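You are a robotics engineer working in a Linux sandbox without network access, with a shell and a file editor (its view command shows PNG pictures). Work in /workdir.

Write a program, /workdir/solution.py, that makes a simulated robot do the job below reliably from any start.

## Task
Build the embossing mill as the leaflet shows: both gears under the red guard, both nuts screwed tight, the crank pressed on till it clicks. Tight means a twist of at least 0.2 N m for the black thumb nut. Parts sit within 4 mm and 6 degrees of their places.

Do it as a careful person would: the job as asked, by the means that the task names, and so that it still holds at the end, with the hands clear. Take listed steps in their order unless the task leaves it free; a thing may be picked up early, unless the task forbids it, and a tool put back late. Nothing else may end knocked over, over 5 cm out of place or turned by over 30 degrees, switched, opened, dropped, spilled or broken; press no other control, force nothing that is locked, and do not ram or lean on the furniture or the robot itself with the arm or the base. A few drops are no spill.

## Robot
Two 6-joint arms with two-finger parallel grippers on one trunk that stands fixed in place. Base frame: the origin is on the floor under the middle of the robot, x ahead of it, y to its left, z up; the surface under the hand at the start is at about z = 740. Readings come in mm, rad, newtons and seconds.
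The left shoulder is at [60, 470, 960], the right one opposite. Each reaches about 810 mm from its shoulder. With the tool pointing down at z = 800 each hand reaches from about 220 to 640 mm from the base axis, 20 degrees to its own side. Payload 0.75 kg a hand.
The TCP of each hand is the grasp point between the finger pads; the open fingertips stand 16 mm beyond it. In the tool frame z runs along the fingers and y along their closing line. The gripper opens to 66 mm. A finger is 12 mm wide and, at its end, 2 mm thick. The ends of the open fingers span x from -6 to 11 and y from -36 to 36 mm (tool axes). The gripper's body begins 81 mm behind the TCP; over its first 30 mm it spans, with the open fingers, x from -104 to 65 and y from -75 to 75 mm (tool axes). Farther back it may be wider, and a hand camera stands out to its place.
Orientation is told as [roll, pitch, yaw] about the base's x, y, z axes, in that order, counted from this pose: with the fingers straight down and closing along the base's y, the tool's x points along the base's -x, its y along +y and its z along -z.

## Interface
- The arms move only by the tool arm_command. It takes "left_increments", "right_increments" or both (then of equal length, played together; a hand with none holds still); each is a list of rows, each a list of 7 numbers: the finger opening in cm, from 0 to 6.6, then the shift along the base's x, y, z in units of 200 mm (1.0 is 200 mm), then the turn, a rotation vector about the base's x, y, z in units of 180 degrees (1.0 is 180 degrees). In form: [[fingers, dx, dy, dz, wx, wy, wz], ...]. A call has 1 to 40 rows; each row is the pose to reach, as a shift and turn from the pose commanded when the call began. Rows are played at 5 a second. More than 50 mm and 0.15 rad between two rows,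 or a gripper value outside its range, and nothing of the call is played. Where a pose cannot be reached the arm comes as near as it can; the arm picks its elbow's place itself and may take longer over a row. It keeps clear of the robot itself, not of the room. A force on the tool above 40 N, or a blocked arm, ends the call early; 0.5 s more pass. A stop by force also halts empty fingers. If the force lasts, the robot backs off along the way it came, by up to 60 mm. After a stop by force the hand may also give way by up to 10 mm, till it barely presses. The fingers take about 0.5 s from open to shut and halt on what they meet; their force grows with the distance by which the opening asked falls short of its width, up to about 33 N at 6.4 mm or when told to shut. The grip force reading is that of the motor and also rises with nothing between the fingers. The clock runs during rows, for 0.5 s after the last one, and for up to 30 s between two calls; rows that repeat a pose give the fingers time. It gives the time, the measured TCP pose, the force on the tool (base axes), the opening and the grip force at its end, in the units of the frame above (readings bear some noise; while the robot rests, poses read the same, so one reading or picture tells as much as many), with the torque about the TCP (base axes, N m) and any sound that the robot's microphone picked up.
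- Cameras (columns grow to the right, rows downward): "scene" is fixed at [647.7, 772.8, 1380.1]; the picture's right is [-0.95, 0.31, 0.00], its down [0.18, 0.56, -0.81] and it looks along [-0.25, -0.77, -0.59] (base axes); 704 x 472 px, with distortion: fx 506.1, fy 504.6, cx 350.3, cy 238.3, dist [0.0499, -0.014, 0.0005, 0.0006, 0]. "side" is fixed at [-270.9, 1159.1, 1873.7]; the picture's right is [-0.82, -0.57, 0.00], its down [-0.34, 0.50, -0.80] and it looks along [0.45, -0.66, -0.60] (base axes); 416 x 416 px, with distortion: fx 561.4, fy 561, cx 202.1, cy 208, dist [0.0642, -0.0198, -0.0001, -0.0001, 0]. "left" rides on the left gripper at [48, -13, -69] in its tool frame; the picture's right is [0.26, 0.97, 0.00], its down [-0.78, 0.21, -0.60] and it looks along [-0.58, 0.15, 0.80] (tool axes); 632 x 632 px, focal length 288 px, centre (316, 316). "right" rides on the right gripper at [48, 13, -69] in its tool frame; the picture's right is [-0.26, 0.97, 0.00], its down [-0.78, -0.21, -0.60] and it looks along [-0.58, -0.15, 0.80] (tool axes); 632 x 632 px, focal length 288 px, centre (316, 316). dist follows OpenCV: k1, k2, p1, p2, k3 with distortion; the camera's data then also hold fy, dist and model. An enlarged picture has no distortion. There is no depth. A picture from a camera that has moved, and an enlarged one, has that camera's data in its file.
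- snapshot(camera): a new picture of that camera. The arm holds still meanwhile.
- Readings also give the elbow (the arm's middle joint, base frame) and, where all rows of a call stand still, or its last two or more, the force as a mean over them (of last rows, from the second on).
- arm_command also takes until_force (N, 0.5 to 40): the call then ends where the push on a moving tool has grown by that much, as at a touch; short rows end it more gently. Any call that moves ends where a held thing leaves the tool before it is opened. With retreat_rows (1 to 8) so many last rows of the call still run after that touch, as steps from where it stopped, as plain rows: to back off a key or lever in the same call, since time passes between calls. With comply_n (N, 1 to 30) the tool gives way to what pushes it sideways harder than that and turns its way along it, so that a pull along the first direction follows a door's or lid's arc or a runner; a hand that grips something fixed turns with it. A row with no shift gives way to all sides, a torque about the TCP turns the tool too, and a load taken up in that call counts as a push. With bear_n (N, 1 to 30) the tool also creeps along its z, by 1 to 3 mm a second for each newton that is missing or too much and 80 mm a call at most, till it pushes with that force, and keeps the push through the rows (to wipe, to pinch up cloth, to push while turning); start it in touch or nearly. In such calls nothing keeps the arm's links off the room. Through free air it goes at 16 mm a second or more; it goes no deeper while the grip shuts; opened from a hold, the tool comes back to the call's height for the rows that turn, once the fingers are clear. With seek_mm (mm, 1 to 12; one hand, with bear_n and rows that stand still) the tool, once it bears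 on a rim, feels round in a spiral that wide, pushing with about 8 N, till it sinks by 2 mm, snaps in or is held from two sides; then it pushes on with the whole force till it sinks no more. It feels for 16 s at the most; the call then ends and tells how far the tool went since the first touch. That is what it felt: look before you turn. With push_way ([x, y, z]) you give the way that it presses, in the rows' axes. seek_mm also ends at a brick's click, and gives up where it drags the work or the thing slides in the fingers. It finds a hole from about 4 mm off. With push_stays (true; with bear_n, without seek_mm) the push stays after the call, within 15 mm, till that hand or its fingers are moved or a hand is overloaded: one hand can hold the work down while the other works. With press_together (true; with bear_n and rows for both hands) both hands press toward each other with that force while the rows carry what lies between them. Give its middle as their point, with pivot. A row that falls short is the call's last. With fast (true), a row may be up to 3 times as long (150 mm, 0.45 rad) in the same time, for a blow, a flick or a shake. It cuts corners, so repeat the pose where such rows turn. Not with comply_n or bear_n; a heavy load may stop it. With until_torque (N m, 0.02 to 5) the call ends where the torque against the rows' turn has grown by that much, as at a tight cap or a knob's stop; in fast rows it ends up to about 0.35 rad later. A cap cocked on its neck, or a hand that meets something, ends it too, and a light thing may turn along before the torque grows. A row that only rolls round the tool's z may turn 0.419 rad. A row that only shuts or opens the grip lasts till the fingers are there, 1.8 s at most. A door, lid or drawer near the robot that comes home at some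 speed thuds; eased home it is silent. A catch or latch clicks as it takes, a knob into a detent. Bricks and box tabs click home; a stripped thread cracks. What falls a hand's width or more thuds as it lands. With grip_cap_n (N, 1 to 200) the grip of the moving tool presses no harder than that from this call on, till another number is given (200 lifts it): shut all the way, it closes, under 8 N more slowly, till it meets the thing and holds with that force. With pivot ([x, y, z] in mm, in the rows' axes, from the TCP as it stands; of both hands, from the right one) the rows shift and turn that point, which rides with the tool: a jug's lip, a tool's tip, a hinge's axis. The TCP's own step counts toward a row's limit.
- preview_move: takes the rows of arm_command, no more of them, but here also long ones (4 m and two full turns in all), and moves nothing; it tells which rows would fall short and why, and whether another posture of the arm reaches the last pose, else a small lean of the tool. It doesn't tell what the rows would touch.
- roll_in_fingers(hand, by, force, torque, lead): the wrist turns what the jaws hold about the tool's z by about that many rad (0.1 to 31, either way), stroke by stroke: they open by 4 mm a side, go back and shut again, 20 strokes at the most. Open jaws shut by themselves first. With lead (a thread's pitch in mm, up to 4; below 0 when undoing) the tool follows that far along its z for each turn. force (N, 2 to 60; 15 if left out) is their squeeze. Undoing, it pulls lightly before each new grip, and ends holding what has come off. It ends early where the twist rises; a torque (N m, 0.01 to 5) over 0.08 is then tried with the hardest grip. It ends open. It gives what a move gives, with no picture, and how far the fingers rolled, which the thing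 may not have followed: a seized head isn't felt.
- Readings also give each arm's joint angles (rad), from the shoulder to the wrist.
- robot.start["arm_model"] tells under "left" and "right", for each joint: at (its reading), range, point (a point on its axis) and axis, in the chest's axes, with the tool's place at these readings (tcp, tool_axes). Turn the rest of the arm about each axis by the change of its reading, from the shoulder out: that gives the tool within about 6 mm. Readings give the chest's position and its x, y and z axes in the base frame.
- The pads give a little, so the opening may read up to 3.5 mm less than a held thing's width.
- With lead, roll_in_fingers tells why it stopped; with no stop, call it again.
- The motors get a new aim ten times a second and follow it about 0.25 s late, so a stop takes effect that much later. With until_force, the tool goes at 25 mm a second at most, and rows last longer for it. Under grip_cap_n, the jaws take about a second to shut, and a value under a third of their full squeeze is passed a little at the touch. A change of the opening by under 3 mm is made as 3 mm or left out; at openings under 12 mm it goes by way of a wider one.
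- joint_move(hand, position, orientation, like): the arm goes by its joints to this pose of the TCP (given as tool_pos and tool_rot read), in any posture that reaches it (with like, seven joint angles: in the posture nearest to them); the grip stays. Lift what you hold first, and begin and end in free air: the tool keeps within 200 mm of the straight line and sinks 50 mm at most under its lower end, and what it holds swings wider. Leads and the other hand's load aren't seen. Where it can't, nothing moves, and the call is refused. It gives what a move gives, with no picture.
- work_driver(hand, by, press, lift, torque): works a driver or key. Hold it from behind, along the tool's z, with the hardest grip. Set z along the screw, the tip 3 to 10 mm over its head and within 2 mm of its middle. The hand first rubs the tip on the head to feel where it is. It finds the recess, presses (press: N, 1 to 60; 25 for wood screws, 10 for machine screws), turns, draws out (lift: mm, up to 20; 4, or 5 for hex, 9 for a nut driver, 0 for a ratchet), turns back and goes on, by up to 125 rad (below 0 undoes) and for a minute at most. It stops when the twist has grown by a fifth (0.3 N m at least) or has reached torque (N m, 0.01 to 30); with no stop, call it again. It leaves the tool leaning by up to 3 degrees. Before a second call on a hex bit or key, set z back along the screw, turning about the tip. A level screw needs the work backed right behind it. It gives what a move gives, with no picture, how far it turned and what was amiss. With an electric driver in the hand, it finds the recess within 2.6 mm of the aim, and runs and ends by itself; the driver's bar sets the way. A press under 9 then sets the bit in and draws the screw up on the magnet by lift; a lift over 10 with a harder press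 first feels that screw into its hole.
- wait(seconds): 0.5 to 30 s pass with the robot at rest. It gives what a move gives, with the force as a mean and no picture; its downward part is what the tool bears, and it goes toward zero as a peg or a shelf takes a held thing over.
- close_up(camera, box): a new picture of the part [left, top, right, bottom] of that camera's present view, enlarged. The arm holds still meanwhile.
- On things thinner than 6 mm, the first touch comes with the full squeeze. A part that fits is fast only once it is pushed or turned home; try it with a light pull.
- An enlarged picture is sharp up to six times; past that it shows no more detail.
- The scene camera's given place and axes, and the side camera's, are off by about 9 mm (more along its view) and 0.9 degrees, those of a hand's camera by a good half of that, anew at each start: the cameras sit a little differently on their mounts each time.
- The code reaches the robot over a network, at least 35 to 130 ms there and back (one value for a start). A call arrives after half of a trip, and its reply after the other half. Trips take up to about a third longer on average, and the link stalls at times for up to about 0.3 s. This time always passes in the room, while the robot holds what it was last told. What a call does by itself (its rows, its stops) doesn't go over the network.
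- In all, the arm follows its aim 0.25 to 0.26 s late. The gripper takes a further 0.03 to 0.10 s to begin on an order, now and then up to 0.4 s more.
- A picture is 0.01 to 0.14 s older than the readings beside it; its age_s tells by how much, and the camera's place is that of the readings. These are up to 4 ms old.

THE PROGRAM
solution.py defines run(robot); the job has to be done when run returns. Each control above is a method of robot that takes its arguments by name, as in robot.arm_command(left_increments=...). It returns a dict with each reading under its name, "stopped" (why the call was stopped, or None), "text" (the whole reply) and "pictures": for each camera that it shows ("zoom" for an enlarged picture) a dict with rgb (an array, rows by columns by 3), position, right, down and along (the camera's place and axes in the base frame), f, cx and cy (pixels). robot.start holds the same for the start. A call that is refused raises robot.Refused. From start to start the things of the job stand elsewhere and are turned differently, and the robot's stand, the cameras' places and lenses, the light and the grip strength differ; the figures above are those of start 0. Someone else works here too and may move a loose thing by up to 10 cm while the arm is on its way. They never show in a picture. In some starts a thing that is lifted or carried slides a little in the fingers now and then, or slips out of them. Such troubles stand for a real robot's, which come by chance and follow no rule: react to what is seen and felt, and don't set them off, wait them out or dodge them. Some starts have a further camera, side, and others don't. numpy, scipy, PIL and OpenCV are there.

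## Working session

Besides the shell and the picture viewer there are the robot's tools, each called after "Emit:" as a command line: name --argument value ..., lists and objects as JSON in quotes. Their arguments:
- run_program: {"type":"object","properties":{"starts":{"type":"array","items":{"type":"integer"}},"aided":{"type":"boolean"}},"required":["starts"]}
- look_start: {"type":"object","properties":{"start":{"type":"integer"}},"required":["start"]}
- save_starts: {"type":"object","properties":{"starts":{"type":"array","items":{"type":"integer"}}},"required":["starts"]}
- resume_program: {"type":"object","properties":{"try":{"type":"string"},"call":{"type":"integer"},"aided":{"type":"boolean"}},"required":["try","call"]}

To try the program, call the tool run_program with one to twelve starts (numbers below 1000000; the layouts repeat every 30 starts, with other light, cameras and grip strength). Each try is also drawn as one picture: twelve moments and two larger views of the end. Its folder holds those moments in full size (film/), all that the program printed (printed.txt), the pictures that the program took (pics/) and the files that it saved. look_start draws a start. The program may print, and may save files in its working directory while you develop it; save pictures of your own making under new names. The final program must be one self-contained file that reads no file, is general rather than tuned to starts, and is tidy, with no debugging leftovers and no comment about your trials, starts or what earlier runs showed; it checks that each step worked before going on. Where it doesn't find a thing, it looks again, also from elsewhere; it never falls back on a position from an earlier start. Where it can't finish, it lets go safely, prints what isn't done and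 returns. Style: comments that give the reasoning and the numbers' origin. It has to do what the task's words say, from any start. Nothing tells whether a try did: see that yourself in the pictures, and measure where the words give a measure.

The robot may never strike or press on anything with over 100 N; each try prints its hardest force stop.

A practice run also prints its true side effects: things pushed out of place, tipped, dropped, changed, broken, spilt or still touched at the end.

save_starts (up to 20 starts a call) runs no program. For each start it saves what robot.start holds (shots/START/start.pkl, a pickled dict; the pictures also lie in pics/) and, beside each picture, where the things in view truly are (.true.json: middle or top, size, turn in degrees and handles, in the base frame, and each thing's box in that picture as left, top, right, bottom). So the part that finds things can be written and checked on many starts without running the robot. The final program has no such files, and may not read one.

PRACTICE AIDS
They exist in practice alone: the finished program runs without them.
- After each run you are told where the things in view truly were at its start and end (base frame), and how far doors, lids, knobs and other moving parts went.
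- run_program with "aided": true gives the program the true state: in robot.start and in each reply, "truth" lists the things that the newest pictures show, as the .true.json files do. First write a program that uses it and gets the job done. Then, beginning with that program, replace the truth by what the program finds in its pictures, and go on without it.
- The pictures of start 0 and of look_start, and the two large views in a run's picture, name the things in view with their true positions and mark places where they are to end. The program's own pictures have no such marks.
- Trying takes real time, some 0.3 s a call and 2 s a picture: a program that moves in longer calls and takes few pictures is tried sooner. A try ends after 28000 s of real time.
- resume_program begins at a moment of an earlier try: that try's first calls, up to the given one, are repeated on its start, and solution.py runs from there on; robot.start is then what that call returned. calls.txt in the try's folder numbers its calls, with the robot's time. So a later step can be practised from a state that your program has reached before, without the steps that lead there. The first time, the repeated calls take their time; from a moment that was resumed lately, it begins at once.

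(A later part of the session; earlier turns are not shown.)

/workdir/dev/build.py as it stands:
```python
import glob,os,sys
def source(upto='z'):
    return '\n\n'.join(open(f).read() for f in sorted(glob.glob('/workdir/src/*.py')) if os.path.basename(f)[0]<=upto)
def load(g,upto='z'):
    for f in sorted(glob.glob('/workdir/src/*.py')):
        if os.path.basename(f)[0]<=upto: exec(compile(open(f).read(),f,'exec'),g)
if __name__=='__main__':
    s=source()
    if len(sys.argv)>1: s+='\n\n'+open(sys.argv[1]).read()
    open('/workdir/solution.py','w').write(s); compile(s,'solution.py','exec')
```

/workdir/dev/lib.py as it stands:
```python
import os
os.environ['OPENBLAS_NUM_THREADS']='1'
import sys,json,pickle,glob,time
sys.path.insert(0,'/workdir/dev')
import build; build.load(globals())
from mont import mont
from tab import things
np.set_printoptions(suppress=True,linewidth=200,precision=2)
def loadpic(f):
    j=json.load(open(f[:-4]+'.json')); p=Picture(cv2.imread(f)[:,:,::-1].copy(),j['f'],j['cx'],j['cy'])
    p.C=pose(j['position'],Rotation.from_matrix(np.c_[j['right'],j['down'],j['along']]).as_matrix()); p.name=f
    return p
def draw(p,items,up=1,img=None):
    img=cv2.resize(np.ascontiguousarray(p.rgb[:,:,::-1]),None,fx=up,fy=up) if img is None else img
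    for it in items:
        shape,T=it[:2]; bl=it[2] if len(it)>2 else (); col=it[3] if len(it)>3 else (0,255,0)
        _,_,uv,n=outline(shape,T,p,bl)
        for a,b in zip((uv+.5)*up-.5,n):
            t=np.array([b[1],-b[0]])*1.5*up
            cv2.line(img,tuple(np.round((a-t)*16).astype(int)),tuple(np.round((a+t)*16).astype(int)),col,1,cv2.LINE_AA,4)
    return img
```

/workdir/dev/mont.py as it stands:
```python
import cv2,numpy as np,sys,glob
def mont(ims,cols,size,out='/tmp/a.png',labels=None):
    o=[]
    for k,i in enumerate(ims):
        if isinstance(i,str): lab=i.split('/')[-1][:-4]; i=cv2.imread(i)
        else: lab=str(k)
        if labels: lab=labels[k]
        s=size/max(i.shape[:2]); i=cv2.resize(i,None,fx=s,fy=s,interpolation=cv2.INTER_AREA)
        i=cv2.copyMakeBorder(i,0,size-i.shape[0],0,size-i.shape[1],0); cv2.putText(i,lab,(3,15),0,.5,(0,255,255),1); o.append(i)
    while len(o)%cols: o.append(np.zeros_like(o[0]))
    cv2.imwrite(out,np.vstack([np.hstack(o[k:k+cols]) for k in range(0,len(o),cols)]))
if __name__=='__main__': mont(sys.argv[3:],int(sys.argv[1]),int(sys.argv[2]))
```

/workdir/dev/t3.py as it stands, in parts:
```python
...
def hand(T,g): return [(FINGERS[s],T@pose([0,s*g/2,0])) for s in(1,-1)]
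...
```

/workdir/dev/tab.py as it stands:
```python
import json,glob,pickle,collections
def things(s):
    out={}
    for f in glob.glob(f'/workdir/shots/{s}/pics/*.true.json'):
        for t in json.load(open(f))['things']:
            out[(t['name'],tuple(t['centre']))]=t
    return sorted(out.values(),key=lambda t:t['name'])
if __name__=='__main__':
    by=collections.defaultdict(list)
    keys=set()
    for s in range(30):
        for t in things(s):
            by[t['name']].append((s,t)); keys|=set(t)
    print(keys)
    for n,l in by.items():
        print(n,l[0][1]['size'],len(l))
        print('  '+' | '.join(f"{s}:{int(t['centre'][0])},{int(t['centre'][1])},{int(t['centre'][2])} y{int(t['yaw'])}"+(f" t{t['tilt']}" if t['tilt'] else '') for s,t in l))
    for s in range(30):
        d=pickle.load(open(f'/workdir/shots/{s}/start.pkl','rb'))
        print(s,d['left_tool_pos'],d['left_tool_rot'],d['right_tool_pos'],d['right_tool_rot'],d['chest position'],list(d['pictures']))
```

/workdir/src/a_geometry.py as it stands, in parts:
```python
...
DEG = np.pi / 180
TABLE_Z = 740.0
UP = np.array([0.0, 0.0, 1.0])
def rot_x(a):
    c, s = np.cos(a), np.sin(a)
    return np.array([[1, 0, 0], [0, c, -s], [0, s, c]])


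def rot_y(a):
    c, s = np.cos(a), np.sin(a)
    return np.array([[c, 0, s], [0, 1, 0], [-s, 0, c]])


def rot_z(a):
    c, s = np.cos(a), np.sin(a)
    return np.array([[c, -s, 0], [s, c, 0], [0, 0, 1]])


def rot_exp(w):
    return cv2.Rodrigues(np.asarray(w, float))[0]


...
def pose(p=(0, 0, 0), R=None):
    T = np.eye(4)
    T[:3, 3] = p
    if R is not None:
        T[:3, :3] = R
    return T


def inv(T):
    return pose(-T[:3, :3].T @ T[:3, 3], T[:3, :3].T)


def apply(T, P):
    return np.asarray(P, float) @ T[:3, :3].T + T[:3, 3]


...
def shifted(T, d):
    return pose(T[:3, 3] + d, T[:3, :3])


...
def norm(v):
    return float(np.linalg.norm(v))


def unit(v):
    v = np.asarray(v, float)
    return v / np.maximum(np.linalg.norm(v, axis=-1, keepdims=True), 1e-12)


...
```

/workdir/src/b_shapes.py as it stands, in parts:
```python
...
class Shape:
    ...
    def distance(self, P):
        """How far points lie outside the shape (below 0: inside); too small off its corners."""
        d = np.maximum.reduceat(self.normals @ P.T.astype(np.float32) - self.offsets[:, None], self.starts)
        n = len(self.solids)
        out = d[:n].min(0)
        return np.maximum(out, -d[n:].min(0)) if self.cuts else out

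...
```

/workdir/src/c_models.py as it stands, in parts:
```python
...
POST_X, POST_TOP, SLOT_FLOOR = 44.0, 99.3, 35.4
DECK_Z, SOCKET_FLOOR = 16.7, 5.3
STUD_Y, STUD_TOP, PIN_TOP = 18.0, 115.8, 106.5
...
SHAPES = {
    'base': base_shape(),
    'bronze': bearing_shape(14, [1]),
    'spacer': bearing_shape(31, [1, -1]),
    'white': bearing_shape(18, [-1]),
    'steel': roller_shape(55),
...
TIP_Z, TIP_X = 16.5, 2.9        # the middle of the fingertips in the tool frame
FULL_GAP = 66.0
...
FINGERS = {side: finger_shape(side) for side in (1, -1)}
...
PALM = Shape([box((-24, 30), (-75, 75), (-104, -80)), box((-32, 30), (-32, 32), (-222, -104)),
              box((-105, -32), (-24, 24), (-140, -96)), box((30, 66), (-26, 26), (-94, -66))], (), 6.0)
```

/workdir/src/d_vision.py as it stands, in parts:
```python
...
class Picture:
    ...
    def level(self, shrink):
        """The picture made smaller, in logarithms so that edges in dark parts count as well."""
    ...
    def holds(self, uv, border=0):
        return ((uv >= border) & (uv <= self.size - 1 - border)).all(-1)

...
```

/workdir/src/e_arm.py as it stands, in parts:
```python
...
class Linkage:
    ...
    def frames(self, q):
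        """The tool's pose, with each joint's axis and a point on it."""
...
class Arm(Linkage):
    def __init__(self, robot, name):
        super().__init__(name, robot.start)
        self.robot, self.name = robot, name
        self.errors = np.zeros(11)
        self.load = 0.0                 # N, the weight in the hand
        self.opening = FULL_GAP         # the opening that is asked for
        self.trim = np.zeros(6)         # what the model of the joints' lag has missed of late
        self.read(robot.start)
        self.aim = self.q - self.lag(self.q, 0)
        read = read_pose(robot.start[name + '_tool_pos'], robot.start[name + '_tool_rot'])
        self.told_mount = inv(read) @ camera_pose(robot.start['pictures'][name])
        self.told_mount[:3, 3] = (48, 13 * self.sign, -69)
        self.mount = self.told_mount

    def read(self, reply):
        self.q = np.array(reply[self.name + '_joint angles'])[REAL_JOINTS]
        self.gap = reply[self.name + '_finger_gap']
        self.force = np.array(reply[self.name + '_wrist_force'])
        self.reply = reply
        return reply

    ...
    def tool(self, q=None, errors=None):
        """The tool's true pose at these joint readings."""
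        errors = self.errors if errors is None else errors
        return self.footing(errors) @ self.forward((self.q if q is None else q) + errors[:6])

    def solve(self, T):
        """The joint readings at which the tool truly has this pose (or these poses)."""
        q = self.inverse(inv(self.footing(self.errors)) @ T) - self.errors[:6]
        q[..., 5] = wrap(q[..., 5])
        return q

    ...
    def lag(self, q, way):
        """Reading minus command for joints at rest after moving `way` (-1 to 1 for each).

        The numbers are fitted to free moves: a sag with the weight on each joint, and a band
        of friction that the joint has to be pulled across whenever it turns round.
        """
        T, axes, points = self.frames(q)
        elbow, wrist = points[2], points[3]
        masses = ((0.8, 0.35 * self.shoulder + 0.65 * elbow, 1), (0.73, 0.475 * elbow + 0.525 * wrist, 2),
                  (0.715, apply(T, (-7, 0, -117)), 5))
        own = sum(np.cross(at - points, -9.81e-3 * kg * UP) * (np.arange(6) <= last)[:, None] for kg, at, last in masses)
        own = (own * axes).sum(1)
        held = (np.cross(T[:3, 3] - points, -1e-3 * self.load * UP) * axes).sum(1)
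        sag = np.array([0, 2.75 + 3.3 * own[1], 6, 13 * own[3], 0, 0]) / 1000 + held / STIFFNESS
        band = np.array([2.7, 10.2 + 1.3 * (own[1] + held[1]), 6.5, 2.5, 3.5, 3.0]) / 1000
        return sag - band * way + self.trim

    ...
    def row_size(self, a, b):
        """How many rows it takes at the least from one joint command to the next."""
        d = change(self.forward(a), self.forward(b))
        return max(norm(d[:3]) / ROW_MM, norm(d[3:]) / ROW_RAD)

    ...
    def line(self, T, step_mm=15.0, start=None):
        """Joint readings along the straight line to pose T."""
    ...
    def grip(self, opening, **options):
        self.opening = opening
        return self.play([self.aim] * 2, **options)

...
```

View /tmp/a.png

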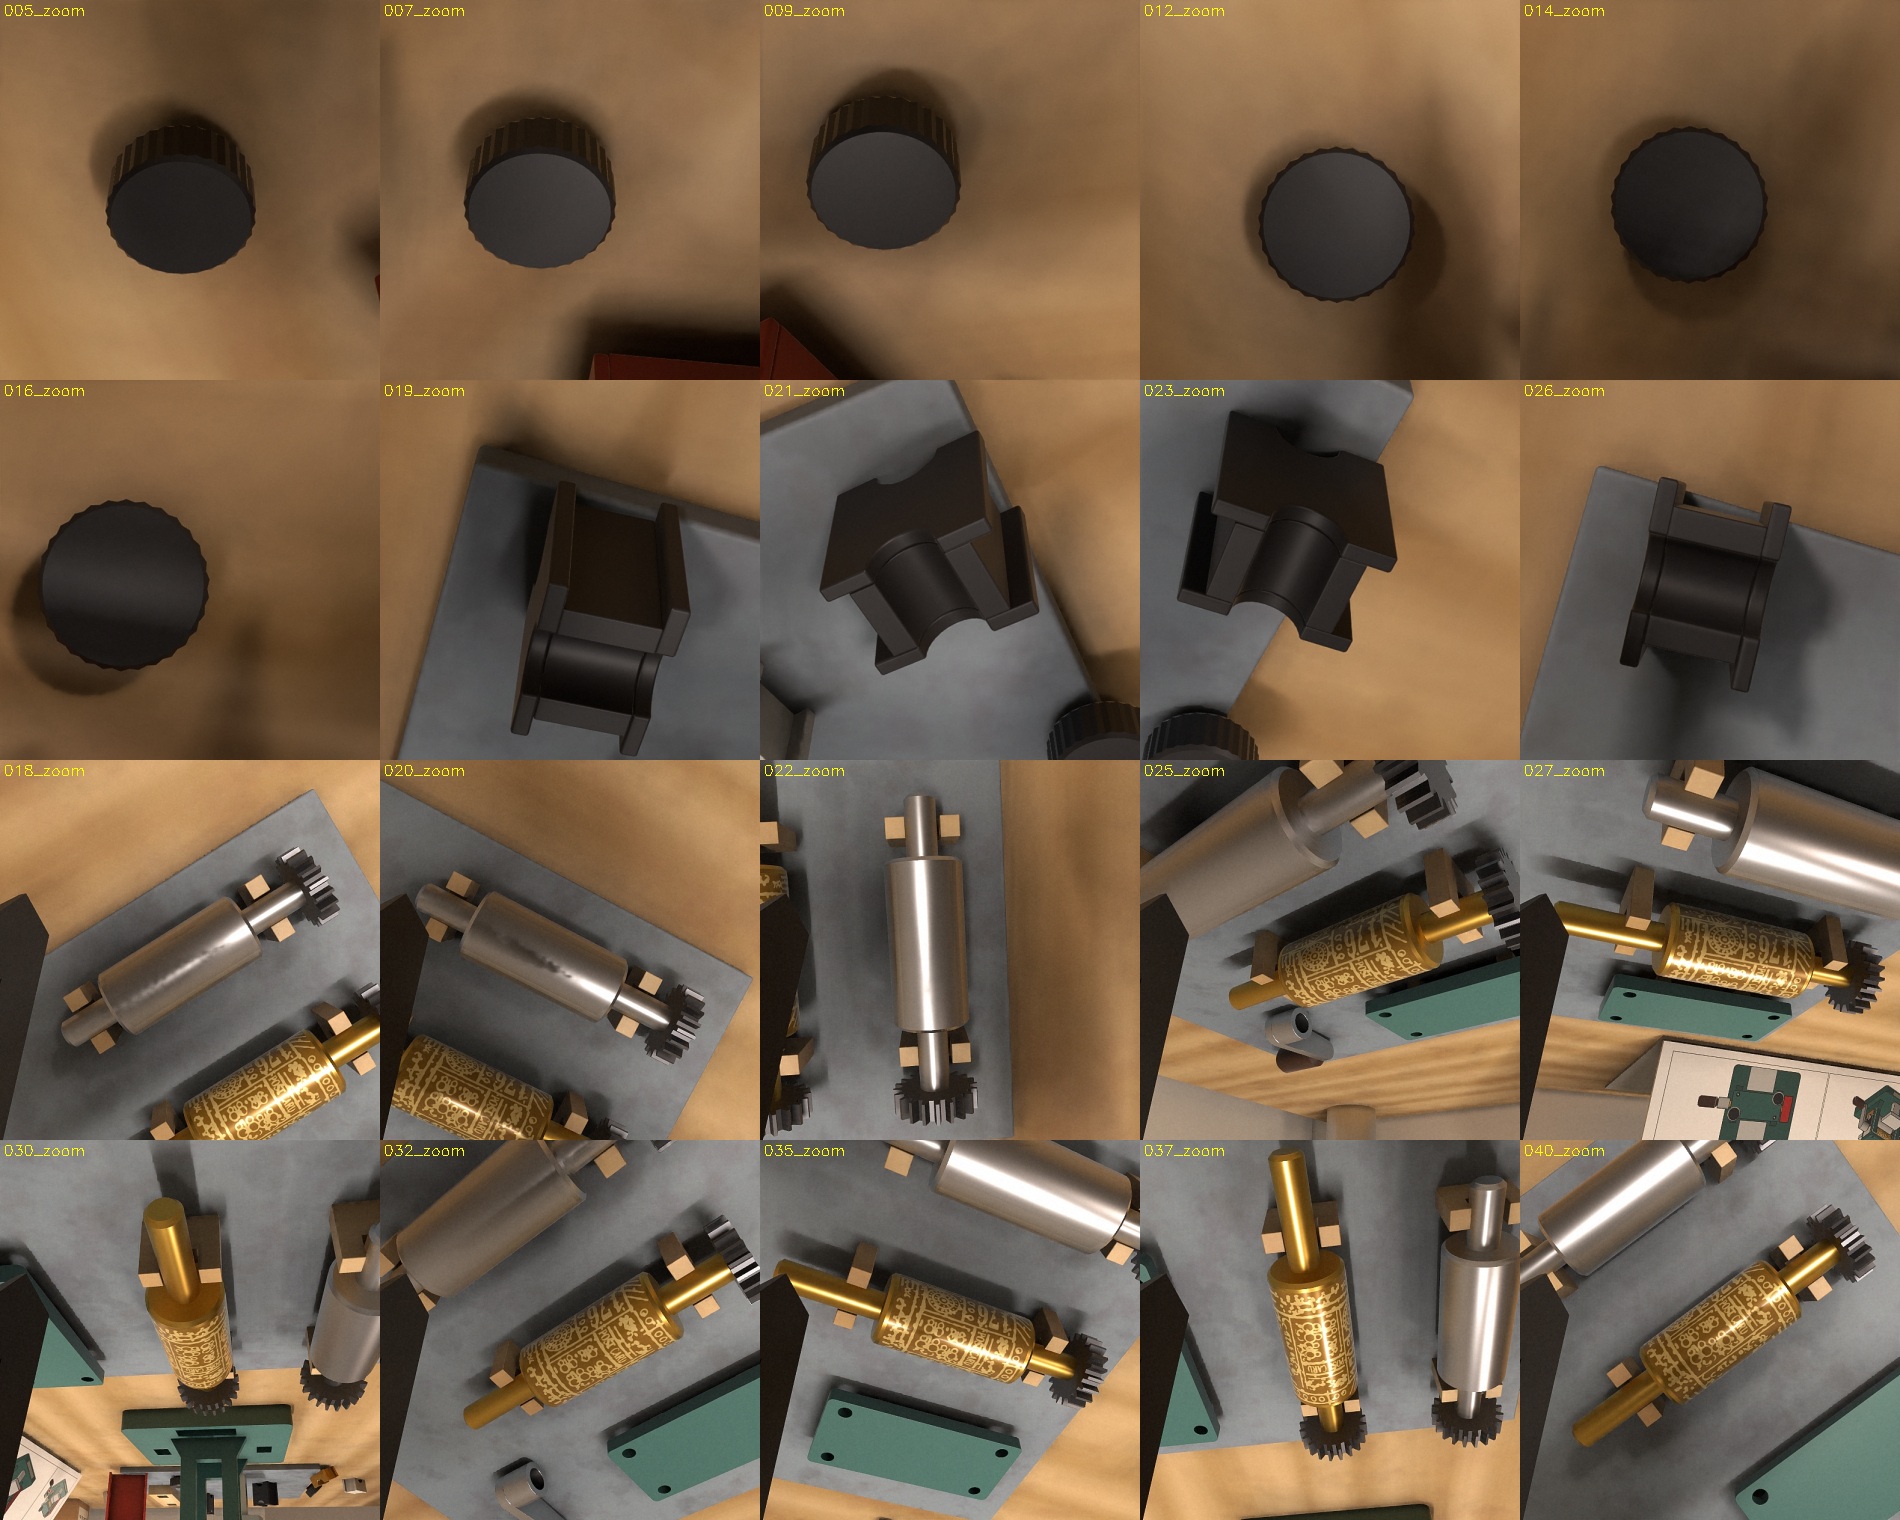

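```bash
cd /workdir && cat > src/g_kinds.py <<'E'
# ----------------------------------------------------------------------------------------
# How each kind of part can be gripped, how it can lie, and where it belongs.
# ----------------------------------------------------------------------------------------

X, Y = np.eye(3)[:2]
FINGER_SKIN = {side: shape.skin for side, shape in FINGERS.items()}
PALM_SKIN = PALM.skin[np.unique(np.floor(PALM.skin / 11), axis=0, return_index=True)[1]]
# The room that each point of the hand is to keep: none at the tips, 6 mm from the palm on.
HAND_SLACK = (0.06 * (TIP_Z - np.vstack([FINGER_SKIN[1], FINGER_SKIN[-1], PALM_SKIN])[:, 2]) - 1).clip(0, 6)


def hand_points(gap):
    return np.vstack([FINGER_SKIN[1] + Y * gap / 2, FINGER_SKIN[-1] - Y * gap / 2, PALM_SKIN])


def pinches(line, point, width, depth, cost=0.0, sides=32, tip_x=TIP_X):
    """Grips that close along `line` on `point`, the tips `depth` beyond it, from every side."""
    first = unit(np.cross(line, Y if abs(line[1]) < 1e-6 else X if abs(line[0]) < 1e-6 else UP))
    grips = []
    for k in range(sides):
        along = rot_exp(line * 2 * np.pi * k / sides) @ first
        for y in (line, -line):
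            R = np.c_[np.cross(y, along), y, along]
            grips.append((pose(point + along * depth - R @ (tip_x, 0, TIP_Z), R), width, cost))
    return grips


def across(axis, point, width, depth, lean, count, cost=0.0, sides=32):
    """Grips across a round body, leaning along its axis by `lean` degrees at the most."""
    lines = [rot_exp(axis * np.pi * k / count) @ Y for k in range(count)]
    return [grip for line in lines for grip in pinches(line, point, width, depth, cost, sides)
            if abs(grip[0][:3, 2] @ axis) <= np.sin(lean * DEG)]


def spins(axis, count):
    return [rot_exp(axis * 2 * np.pi * k / count) for k in range(count)]


def leaning(axis, side, degrees):
    """The way down in the frame of a part that has toppled about `axis`."""
    return rot_exp(axis * side * degrees * DEG) @ -UP


class Kind:
    """grips: tool poses in the part's frame; turns: those that leave it looking the same;
    rests: the ways down in which it can lie; stands: those in which it can be put down."""

    def __init__(self, name, weight, grips, turns, rests, stands):
        self.name, self.shape, self.weight = name, SHAPES[name], weight
        self.turns, self.rests, self.stands = turns, rests, stands
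        grips = [(G, width, cost) for G, width, cost in grips
                 if self.shape.distance(apply(G, hand_points(width + 4))).min() > 0.8]
        self.grips = np.array([G for G, _, _ in grips])
        self.widths = np.array([width for _, width, _ in grips])
        self.costs = np.array([cost for _, _, cost in grips])

    def resting(self, down, heading=0.0, at=(0, 0, 0)):
        """Its pose when it lies on a level face at `at`, with the middle over that point."""
        other = X if abs(down[0]) < 0.7 else Y
        x = unit(other - down * (other @ down))
        R = rot_z(heading) @ np.array([x, np.cross(x, down), -down])
        offset = -R @ self.shape.middle
        offset[2] = (self.shape.corners @ down).max()
        return pose(offset + at, R)


def bearing(name, weight, heights, turns, rests):
    """Held by the flanges' faces for fitting; across their edges only to be turned over."""
    grips = [g for z in heights for g in pinches(X, UP * z, 20.8, 1.0)]
    grips += [g for z in heights[:1] for g in pinches(Y, UP * z, 30.0, 5.0, 0.5)]
    return Kind(name, weight, grips, turns, rests, rests)


def roller(name, weight, balance):
    return Kind(name, weight, across(X, X * balance, 30.0, 7.0, 35, 12), spins(X, 24), [-UP], [])


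def guard():
    grips = [g for z, cost in ((88, 0.0), (78, 0.3)) for g in pinches(Y, np.array([-2.0, 0, z]), 50.0, 3.0, cost)]
    grips += pinches(Y, np.array([0.0, 0, 52]), 50.0, 3.0, 0.3)
    grips += [g for y in (-19, 19) for z in (60, 80) for g in pinches(X, np.array([0.0, y, z]), 18.8, 3.0, 0.5)]
    return Kind('guard', 0.4, grips, [np.eye(3)], [-UP, -X, X, Y, UP], [-UP, -X, X])


def feed_table():
    grips = [g for y, cost in ((0, 0.0), (-10, 0.1), (10, 0.1), (-16, 0.3), (16, 0.3))
             for g in pinches(X, np.array([0, y, 56.4]), 58.0, 4.5, cost)]
    grips += [g for x in (0, -12, 12) for g in pinches(Y, np.array([x, 0, 56.4]), 44.0, 4.5, 0.1)]
    grips += pinches(Y, UP * 35, 13.5, 3.0, 0.2) + pinches(X, UP * 35, 23.3, 3.0, 0.2)
    # Toppled, it lies on an edge of its top and the end of its stem.
    return Kind('table', 1.0, grips, spins(UP, 2), [-UP, leaning(X, 1, 73.9), leaning(Y, 1, 71.8), UP], [-UP])


def nut():
    """Its axis is kept on the tool's, so that the wrist can turn it."""
    grips = [g for k in range(6) for g in pinches(rot_z(k * np.pi / 6) @ Y, UP * 0, 25.6, 3.5, 0.0, 32, 0.0)]
    return Kind('nut', 0.2, grips, spins(UP, 12), [-UP, UP, X], [-UP, X])


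KINDS = {kind.name: kind for kind in (
    Kind('base', 0.0, [g for x in (-POST_X, POST_X) for g in pinches(Y, np.array([x, 0, 42]), 47.8, 0.0)]
         + [g for x in (-POST_X, POST_X) for y in (-15, 15) for g in pinches(X, np.array([x, y, 30]), 13.4, 0.0, 0.3)],
         [np.eye(3)], [-UP], []),
    bearing('bronze', 0.5, (-3.0,), spins(UP, 2), [-UP, X, Y, UP]),
    bearing('spacer', 0.2, (5.5, -5.5), spins(UP, 2) + [rot_x(np.pi), rot_y(np.pi)], [-UP, X, Y]),
    bearing('white', 0.1, (2.0,), spins(UP, 2), [-UP, X, Y, UP]),
    roller('steel', 4.0, -6.0),
    roller('brass', 4.0, -4.0),
    Kind('plate', 1.0, [g for x in (0, -15, 15, -28, 28) for g in pinches(Y, X * x, 50.0, 4.0, (x / 30) ** 2)],
         spins(UP, 2), [-UP], [-UP]),
    nut(), guard(), feed_table(),
    Kind('crank', 0.6, across(X, X * 7.0, 20.0, 6.0, 35, 12), spins(X, 24), [Y, -Y], [Y, -Y]),
)}


class Seat:
    """A part's place in the mill. It goes in against `way`, and can first touch `rise` out.
    It is let go `early`, where the fingers would otherwise meet the roller below."""

    def __init__(self, kind, position, rise, way=UP, early=0.0):
        self.kind, self.T = KINDS[kind], pose(position)
        self.rise, self.way, self.early = rise, way, early
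        self.thing = None


def leaflet():
    """The leaflet's steps 2 to 11. The heights are the slot's floor plus the bearings below."""
    ends = (POST_X, -POST_X)
    steel, brass = SLOT_FLOOR + 14, SLOT_FLOOR + 45
    plate = POST_TOP + 8
    return ([Seat('bronze', (x, 0, steel - 7), POST_TOP - SLOT_FLOOR) for x in ends]
            + [Seat('steel', (0, 0, steel), POST_TOP - steel + 6)]
            + [Seat('spacer', (x, 0, steel + 15.5), POST_TOP - steel) for x in ends]
            + [Seat('brass', (0, 0, brass), POST_TOP - brass + 6)]
            + [Seat('white', (x, 0, brass + 9), POST_TOP - brass, early=7.0) for x in ends]
            + [Seat('plate', (0, 0, POST_TOP + 4), STUD_TOP - POST_TOP)]
            + [Seat('nut', (x, np.sign(x) * STUD_Y, plate + 7), STUD_TOP - plate) for x in ends]
            + [Seat('guard', (-66.35, 0, SOCKET_FLOOR), DECK_Z - SOCKET_FLOOR)]
            + [Seat('table', (0, y, SOCKET_FLOOR), DECK_Z - SOCKET_FLOOR) for y in (49.95, -49.95)]
            + [Seat('crank', (61, 0, brass), 12.0, way=X)])
E
cat > src/h_room.py <<'E'
# ----------------------------------------------------------------------------------------
# The room: where things are, and how the hands keep clear of them.
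# ----------------------------------------------------------------------------------------

STAND_X, STAND_Z = 175.0, 845.0     # the robot's own stand juts out over the table this far
BACK_X, SIDE_Y = 820.0, 640.0       # beyond these stand the leaflet's top, walls and shelves
MAT_Z = TABLE_Z + 8
FAR = 20.0                          # clearances above this are all the same to us


class Thing:
    """A part or a fixture; `cov` is how well its pose is known."""

    def __init__(self, shape, T, kind=None, cov=None):
        self.shape, self.T, self.kind, self.cov = shape, T, kind, cov
        self.fitted = None          # its pose in the mill's frame, once it is in the mill

    def centre(self):
        return apply(self.T, self.shape.middle)

    def corners(self):
        return apply(self.T, self.shape.corners)


def furniture_clearance(P):
    x, y, z = P[..., 0], P[..., 1], P[..., 2]
    return np.minimum(np.minimum(z - TABLE_Z, np.maximum(x - STAND_X, z - STAND_Z)),
                      np.minimum(BACK_X - x, np.maximum(SIDE_Y - abs(y), z - 1000)))


def clearance(points, slack, things):
    """The least room between these points (less each one's slack) and the things or furniture."""
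    least = min((furniture_clearance(points) - slack).min(), FAR)
    low, high = points.min(0) - FAR, points.max(0) + FAR
    for thing in things:
        centre, shape = thing.centre(), thing.shape
        if norm(centre - centre.clip(low, high)) < shape.radius:
            P = apply(inv(thing.T), points)
            near = (np.maximum(shape.low - P, P - shape.high).max(1) < least + slack)
            if near.any():
                least = min(least, (shape.distance(P[near]) - slack[near]).min())
    return float(least)


def hand_clearance(T, gap, things):
    return clearance(apply(T, hand_points(gap)), HAND_SLACK, things)


def arm_clearance(arm, q, things):
    """Of the hand, the forearm (35 mm thick each way) and what the hand holds."""
    T = arm.tool(q)
    elbow, wrist = arm.frames(q)[2][2:4]
    points = [apply(T, hand_points(arm.gap)), np.linspace(elbow, wrist, 12)]
    if arm.held:
        points.append(apply(T @ arm.hold, arm.held.shape.skin))
    slack = np.r_[HAND_SLACK, [35.0] * 12, np.zeros(len(points[-1]) if arm.held else 0)]
    return clearance(np.vstack(points), slack, [thing for thing in things if thing is not arm.held])


def raised(q, angle):
    """The shoulder lifts the hand, and the wrist keeps it level."""
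    return q + np.array([0, -angle, 0, 0, angle * np.cos(q[3]), 0])


def route(arm, goal, things):
    """Joint readings to go through on the way to `goal`: the lowest way that keeps clear."""
    ends = [arm_clearance(arm, q, things) for q in (arm.q, goal)]
    ways = []
    for first, last in ((0, 0), (0.1, 0.1), (0.2, 0.2), (0.35, 0.35), (0.5, 0.5)):
        top = max(arm.tool(raised(q, a))[2, 3] for q, a in ((arm.q, first), (goal, last)))
        # Both ends go up to the same height, about 450 mm for each radian of the shoulder.
        stops = [raised(q, max(a, (top - arm.tool(q)[2, 3]) / 450 * (a > 0))) for q, a in ((arm.q, first), (goal, last))]
        stops = [arm.q, goal] if first == 0 else [arm.q, *stops, goal]
        short = 0.0
        for a, b in zip(stops, stops[1:]):
            for t in np.linspace(0, 1, int(4 * arm.row_size(a, b)) + 2)[1:]:
                q = a + (b - a) * t
                near = [end + 12 * arm.row_size(q, e) - 1 for end, e in zip(ends, (arm.q, goal))]
                short = max(short, min(FAR - 2, *near) - arm_clearance(arm, q, things))
        if short <= 0:
            return stops[1:]
        ways.append((short, stops[1:]))
    return min(ways, key=lambda way: way[0])[1]


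class Ground:
    """The table from above, in cells of 2 mm: how far each is from the nearest thing."""

    CELL, CORNER = 2.0, np.array([100.0, -650.0])

    def __init__(self, things):
        free = np.ones((400, 650), np.uint8)
        for thing in things:
            cells = ((thing.corners()[:, :2] - self.CORNER) / self.CELL).round().astype(np.int32)
            cv2.fillConvexPoly(free, cv2.convexHull(cells[:, ::-1].copy()), 0)
        self.distances = cv2.distanceTransform(free, cv2.DIST_L2, 5) * self.CELL

    def room(self, xy):
        cells = ((xy - self.CORNER) / self.CELL).round().astype(int).clip(0, np.array(self.distances.shape) - 1)
        return self.distances[cells[..., 0], cells[..., 1]]
E
cat > src/i_planning.py <<'E'
# ----------------------------------------------------------------------------------------
# Choosing grips. A part goes straight to its seat if one grip serves at both ends; if not, it
# is put down on the way, nearer or turned over, and gripped anew. Costs are in units of risk,
# weighed by judgement: one more grip counts 2.
# ----------------------------------------------------------------------------------------

REGRIP = 2.0
BACK_OFF = 30.0         # the last stretch before a grip is straight along the fingers
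HAND_HULL = np.vstack([FINGERS[side].corners + Y * side * 20 for side in (1, -1)] + [PALM.corners])


def strain(arm, T):
    """The cost of working with the tool at these poses; infinite where it cannot."""
    q = np.nan_to_num(arm.solve(T))
    tilt = np.arccos((-T[..., 2, 2]).clip(-1, 1))
    # Near full stretch the elbow (bent 1.15 rad at 540 mm, 0.45 at 600) hardly steers the hand.
    cost = 6 * (1.15 - q[..., 2]).clip(0, None) ** 2 + 1.2 * tilt ** 2 + 0.1 * q[..., 3] ** 2 + 0.01 * q[..., 5] ** 2
    fine = (((q > arm.low + 0.1) & (q < arm.high - 0.1)).all(-1) & (q[..., 2] > 0.42) & (q[..., 2] < 2.6)
            & (q[..., 4] > 0.25) & (abs(q[..., 3]) < 1.7) & (tilt < 58 * DEG))
    hull = HAND_HULL @ np.swapaxes(T[fine][:, :3, :3], 1, 2) + T[fine][:, None, :3, 3]
    fine[fine] = furniture_clearance(hull).min(1, initial=FAR) > 0
    return np.where(fine, cost, np.inf)


def lifted(T, d):
    T = T.copy()
    T[..., :3, 3] += d
    return T


def crowding(room):
    """The cost of passing things by so little; the hand's place is good to about 1.5 mm."""
    return np.inf if room < 0.5 else 0.12 * max(4.5 - room, 0) ** 2


def best_opening(T, width, things):
    """(cost, opening) for coming in to a grip: wide is surer, unless it is crowded."""
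    options = []
    for spare, cost in ((14, 0.0), (7, 0.4)):
        gap = min(width + spare, FULL_GAP)
        room = hand_clearance(T, gap, things)
        for back in (12, BACK_OFF) if room > 0.5 else ():
            room = min(room, hand_clearance(shifted(T, -back * T[:3, 2]), gap, things))
        options.append((cost + crowding(room), gap))
        if options[0][0] < 0.4:
            break
    return min(options)


def pick_costs(arm, kind, T, things):
    tools = T @ kind.grips
    costs = np.maximum(strain(arm, tools), strain(arm, lifted(tools, UP * 40))) + kind.costs
    costs[np.isinf(strain(arm, lifted(tools, -BACK_OFF * tools[:, :3, 2])))] = np.inf
    for g in np.flatnonzero(costs < np.inf):
        costs[g] += best_opening(tools[g], kind.widths[g], things)[0]
    return costs


def seat_costs(arm, seat, base, things):
    """For each grip the least cost of fitting the part, and the part's pose in the mill for it."""
    kind = seat.kind
    goals = np.array([seat.T @ pose(R=R) for R in kind.turns])
    out = base[:3, :3] @ seat.way
    tools = lifted((base @ goals)[:, None] @ kind.grips, out * seat.early)
    costs = 1.5 * np.maximum(strain(arm, tools), strain(arm, lifted(tools, out * (seat.rise - seat.early + 10))))
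    if kind.name == 'nut':
        costs[tools[..., 2, 2] > -0.999] = np.inf
    known = {}
    for s, g in np.argwhere(costs < np.inf):
        key = tuple(tools[s, g].round(2).ravel())
        if key not in known:
            known[key] = crowding(hand_clearance(tools[s, g], kind.widths[g] + 5, things) + 1)
        costs[s, g] += known[key] + kind.costs[g]
    return costs.min(0), goals[costs.argmin(0)]


def free_spots(arms, things, radius):
    """Bare places on the table for a part: a few for each arm, and one that both can reach."""
    ground = Ground(things)
    grid = np.stack(np.meshgrid(np.arange(250, 560, 10.0), np.arange(-450, 451, 10.0)), -1).reshape(-1, 2)
    room = ground.room(grid)
    grid, room = grid[room > radius + 12], room[room > radius + 12]
    reach = [np.linalg.norm(grid - arm.shoulder[:2], axis=1) for arm in arms]
    spots = []
    for miss, count in [(abs(r - 400) / 4, 4) for r in reach] + [(np.maximum(*reach), 1)]:
        merit = np.minimum(room, 110) - miss
        for _ in range(count if len(grid) else 0):
            spots.append(grid[merit.argmax()])
            merit = np.where(np.linalg.norm(grid - spots[-1], axis=1) < 70, -np.inf, merit)
    return spots


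class Step:
    """Which arm takes the part by which grip, and the pose to bring it to."""

    def __init__(self, cost, arm, grip, goal, final):
        self.cost, self.arm, self.grip, self.goal, self.final = cost, arm, grip, goal, final


def plan(arms, thing, seat, base, things, keep_free=()):
    """The first step of the cheapest way to its seat (without one: to a free spot), or None."""
    kind, others = thing.kind, [other for other in things if other is not thing]
    picks = np.array([pick_costs(arm, kind, thing.T, others) for arm in arms])
    best = None
    if seat:
        ends, goals = map(np.array, zip(*[seat_costs(arm, seat, base, others) for arm in arms]))
        a, g = np.unravel_index((picks + ends).argmin(), picks.shape)
        best = Step(picks[a, g] + ends[a, g], arms[a], g, goals[a, g], True)
    places = [kind.resting(down, k * np.pi / 8, (*spot, TABLE_Z)) for down in kind.stands for k in range(16)
              for spot in free_spots(arms, others + list(keep_free), kind.shape.radius)[:None if k == 0 or True else 0]]
    if places and not (best and best.cost < REGRIP + 0.5):
        tools = np.array(places)[:, None] @ kind.grips
        stages = np.array([np.maximum(strain(arm, tools), strain(arm, lifted(tools, UP * 40))) for arm in arms]) + kind.costs
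        checked = np.zeros(stages.shape, bool)
        for _ in range(300):
            # Backward from the seat: the cost of all that is left once the part lies at each place.
            left, chains = ends if seat else np.zeros_like(picks), []
            for _ in range(3 if seat else 1):
                onward = stages + left[:, None]
                lying = onward.min((0, 2)) + REGRIP
                chains.append((onward, stages + lying[:, None]))
                left = chains[-1][1].min(1)
            totals = np.array([picks + down.min(1) for _, down in chains])
            k, a, g = np.unravel_index(totals.argmin(), totals.shape)
            if not totals[k, a, g] < (best.cost if best else np.inf):
                break
            step = Step(totals[k, a, g], arms[a], g, places[chains[k][1][a, :, g].argmin()], False)
            used = []
            for onward, down in chains[k::-1]:
                p = down[a, :, g].argmin()
                used.append((a, p, g))
                a, g = np.unravel_index(onward[:, p].argmin(), picks.shape)
                used.append((a, p, g))
            fresh = {index for index in used if not checked[index]}
            if not fresh:
                best = step
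                break
            for a, p, g in fresh:
                checked[a, p, g] = True
                stages[a, p, g] += best_opening(tools[p, g], kind.widths[g], others)[0]
    return best if best and best.cost < np.inf else None
E
python3 - <<'E'
f='/workdir/src/i_planning.py'; s=open(f).read()
s=s.replace("""    places = [kind.resting(down, k * np.pi / 8, (*spot, TABLE_Z)) for down in kind.stands for k in range(16)
              for spot in free_spots(arms, others + list(keep_free), kind.shape.radius)[:None if k == 0 or True else 0]]
""","""    places = [kind.resting(down, k * np.pi / 8, (*spot, TABLE_Z))
              for spot in free_spots(arms, others + list(keep_free), kind.shape.radius)
              for down in kind.stands for k in range(16)]
""")
open(f,'w').write(s)
f='/workdir/src/e_arm.py'; s=open(f).read()
s=s.replace("""        self.load = 0.0                 # N, the weight in the hand
""","""        self.held = self.hold = None    # the thing in the fingers, and its pose in the tool's frame
""").replace("-1e-3 * self.load * UP","-1e-3 * load * UP").replace("""        held = (np.cross(""","""        load = self.held.kind.weight if self.held else 0.0
        held = (np.cross(""")
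open(f,'w').write(s)
E
cat > dev/pl1.py <<'E'
import time; t0=time.time()
from lib import *
print('load',time.time()-t0,{k:len(v.grips) for k,v in KINDS.items()},len(HAND_SLACK))
NAMES={'mill base':'base','bronze bearing':'bronze','black spacer bearing':'spacer','white top bearing':'white','plain steel roller':'steel','engraved brass roller':'brass','top plate':'plate','feed table':'table','gear guard':'guard','black thumb nut':'nut','crank':'crank'}
def truth_pose(t):
    k=NAMES[t['name']]; S=SHAPES[k]; y=t['yaw']*DEG; R=rot_z(y)
    if k in('steel','brass'): R=rot_z(y+np.pi/2)
    if k=='crank': R=rot_z(y-np.pi/2)@rot_x(np.pi/2)
    return k,pose(np.array(t['centre'])-R@S.middle,R)
class Rb: pass
if __name__=='__main__':
  for s in map(int,sys.argv[1:]):
    r=Rb(); r.start=pickle.load(open(f'/workdir/shots/{s}/start.pkl','rb')); arms=[Arm(r,h) for h in('left','right')]
    th=[]
    for t in things(s):
        k,T=truth_pose(t); th.append(Thing(SHAPES[k],T,KINDS[k]))
    base=[t for t in th if t.kind.name=='base'][0]; base.T=pose((285,25,740),rot_z(-np.pi/2))
    for seat in leaflet():
        t0=time.time(); t=[t for t in th if t.kind is seat.kind and t.fitted is None][0]; st=plan(arms,t,seat,base.T,th)
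        if st: T=t.T@t.kind.grips[st.grip]; print(s,seat.kind.name,t.centre().round(),round(st.cost,2),st.arm.name,st.final,'tilt',round(np.arccos(-T[2,2])/DEG),t.kind.widths[st.grip],st.goal[:3,3].round(),round(time.time()-t0,2))
        else: print(s,seat.kind.name,t.centre().round(),None,round(time.time()-t0,2))
        t.fitted=seat.T; t.T=base.T@seat.T
E
cd dev; python3 pl1.py 0 17
```

```text
load 2.0782225131988525 {'base': 156, 'bronze': 128, 'spacer': 192, 'white': 128, 'steel': 336, 'brass': 336, 'plate': 320, 'nut': 384, 'guard': 437, 'table': 582, 'crank': 218} 1765
0 bronze [295. 151. 747.] 0.39 left True tilt 0 20.8 [44.  0. 42.] 0.11
0 bronze [556. 299. 755.] None 0.4
0 steel [ 427. -254.  769.] 0.16 right True tilt 0 30.0 [ 0.  0. 49.] 0.27
0 spacer [460. 300. 763.] 0.16 left True tilt 0 20.8 [44.  0. 65.] 0.22
0 spacer [553. 247. 763.] 0.05 left True tilt 0 20.8 [-44.   0.  65.] 0.21
0 brass [ 489. -280.  769.] 0.14 right True tilt 11 30.0 [ 0.  0. 80.] 0.27
0 white [343. 201. 749.] 0.3 left True tilt 0 20.8 [44.  0. 89.] 0.15
0 white [636. 158. 757.] 2.12 left True tilt 22 20.8 [-44.   0.  89.] 0.1
0 plate [ 578. -285.  760.] 0.14 right True tilt 11 50.0 [  0.   0. 103.] 0.24
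0 nut [447. 395. 755.] 0.27 left True tilt 0 25.6 [ 44.  18. 114.] 0.17
0 nut [585. 157. 755.] None 2.02
0 guard [562. 371. 797.] 0.11 left True tilt 0 50.0 [-66.   0.   5.] 0.45
0 table [632. 356. 778.] 0.35 left True tilt 11 58.0 [ 0. 50.  5.] 0.52
0 table [633. 261. 778.] 0.6 left True tilt 22 58.0 [  0. -50.   5.] 0.51
0 crank [ 543. -411.  758.] 0.78 right True tilt 11 20.0 [61.  0. 80.] 0.25
17 bronze [457. 311. 755.] 0.1 left True tilt 0 20.8 [44.  0. 42.] 0.14
17 bronze [566. 201. 755.] 0.58 left True tilt 0 20.8 [-44.   0.  42.] 0.13
17 steel [ 444. -311.  769.] 0.17 right True tilt 0 30.0 [ 0.  0. 49.] 0.26
17 spacer [405. 137. 760.] 0.15 left True tilt 0 20.8 [44.  0. 65.] 0.27
17 spacer [619. 169. 763.] None 0.42
17 brass [ 511. -306.  769.] 0.15 right True tilt 11 30.0 [ 0.  0. 80.] 0.25
17 white [330. 213. 749.] 0.31 left True tilt 0 20.8 [44.  0. 89.] 0.15
17 white [544. 275. 757.] 0.27 left True tilt 0 20.8 [-44.   0.  89.] 0.14
17 plate [ 593. -270.  760.] 0.48 right True tilt 11 50.0 [  0.   0. 103.] 0.24
17 nut [419. 193. 755.] 0.27 left True tilt 0 25.6 [ 44.  18. 114.] 0.24
17 nut [528. 392. 755.] 0.0 left True tilt 0 25.6 [-44. -18. 114.] 0.15
17 guard [507. 149. 797.] 0.13 left True tilt 11 50.0 [-66.   0.   5.] 0.43
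17 table [665. 345. 778.] 1.2 left True tilt 11 58.0 [ 0. 50.  5.] 0.47
17 table [637. 257. 778.] 0.61 left True tilt 22 58.0 [  0. -50.   5.] 0.54
17 crank [ 619. -399.  758.] 0.79 right True tilt 11 20.0 [61.  0. 80.] 0.26
```

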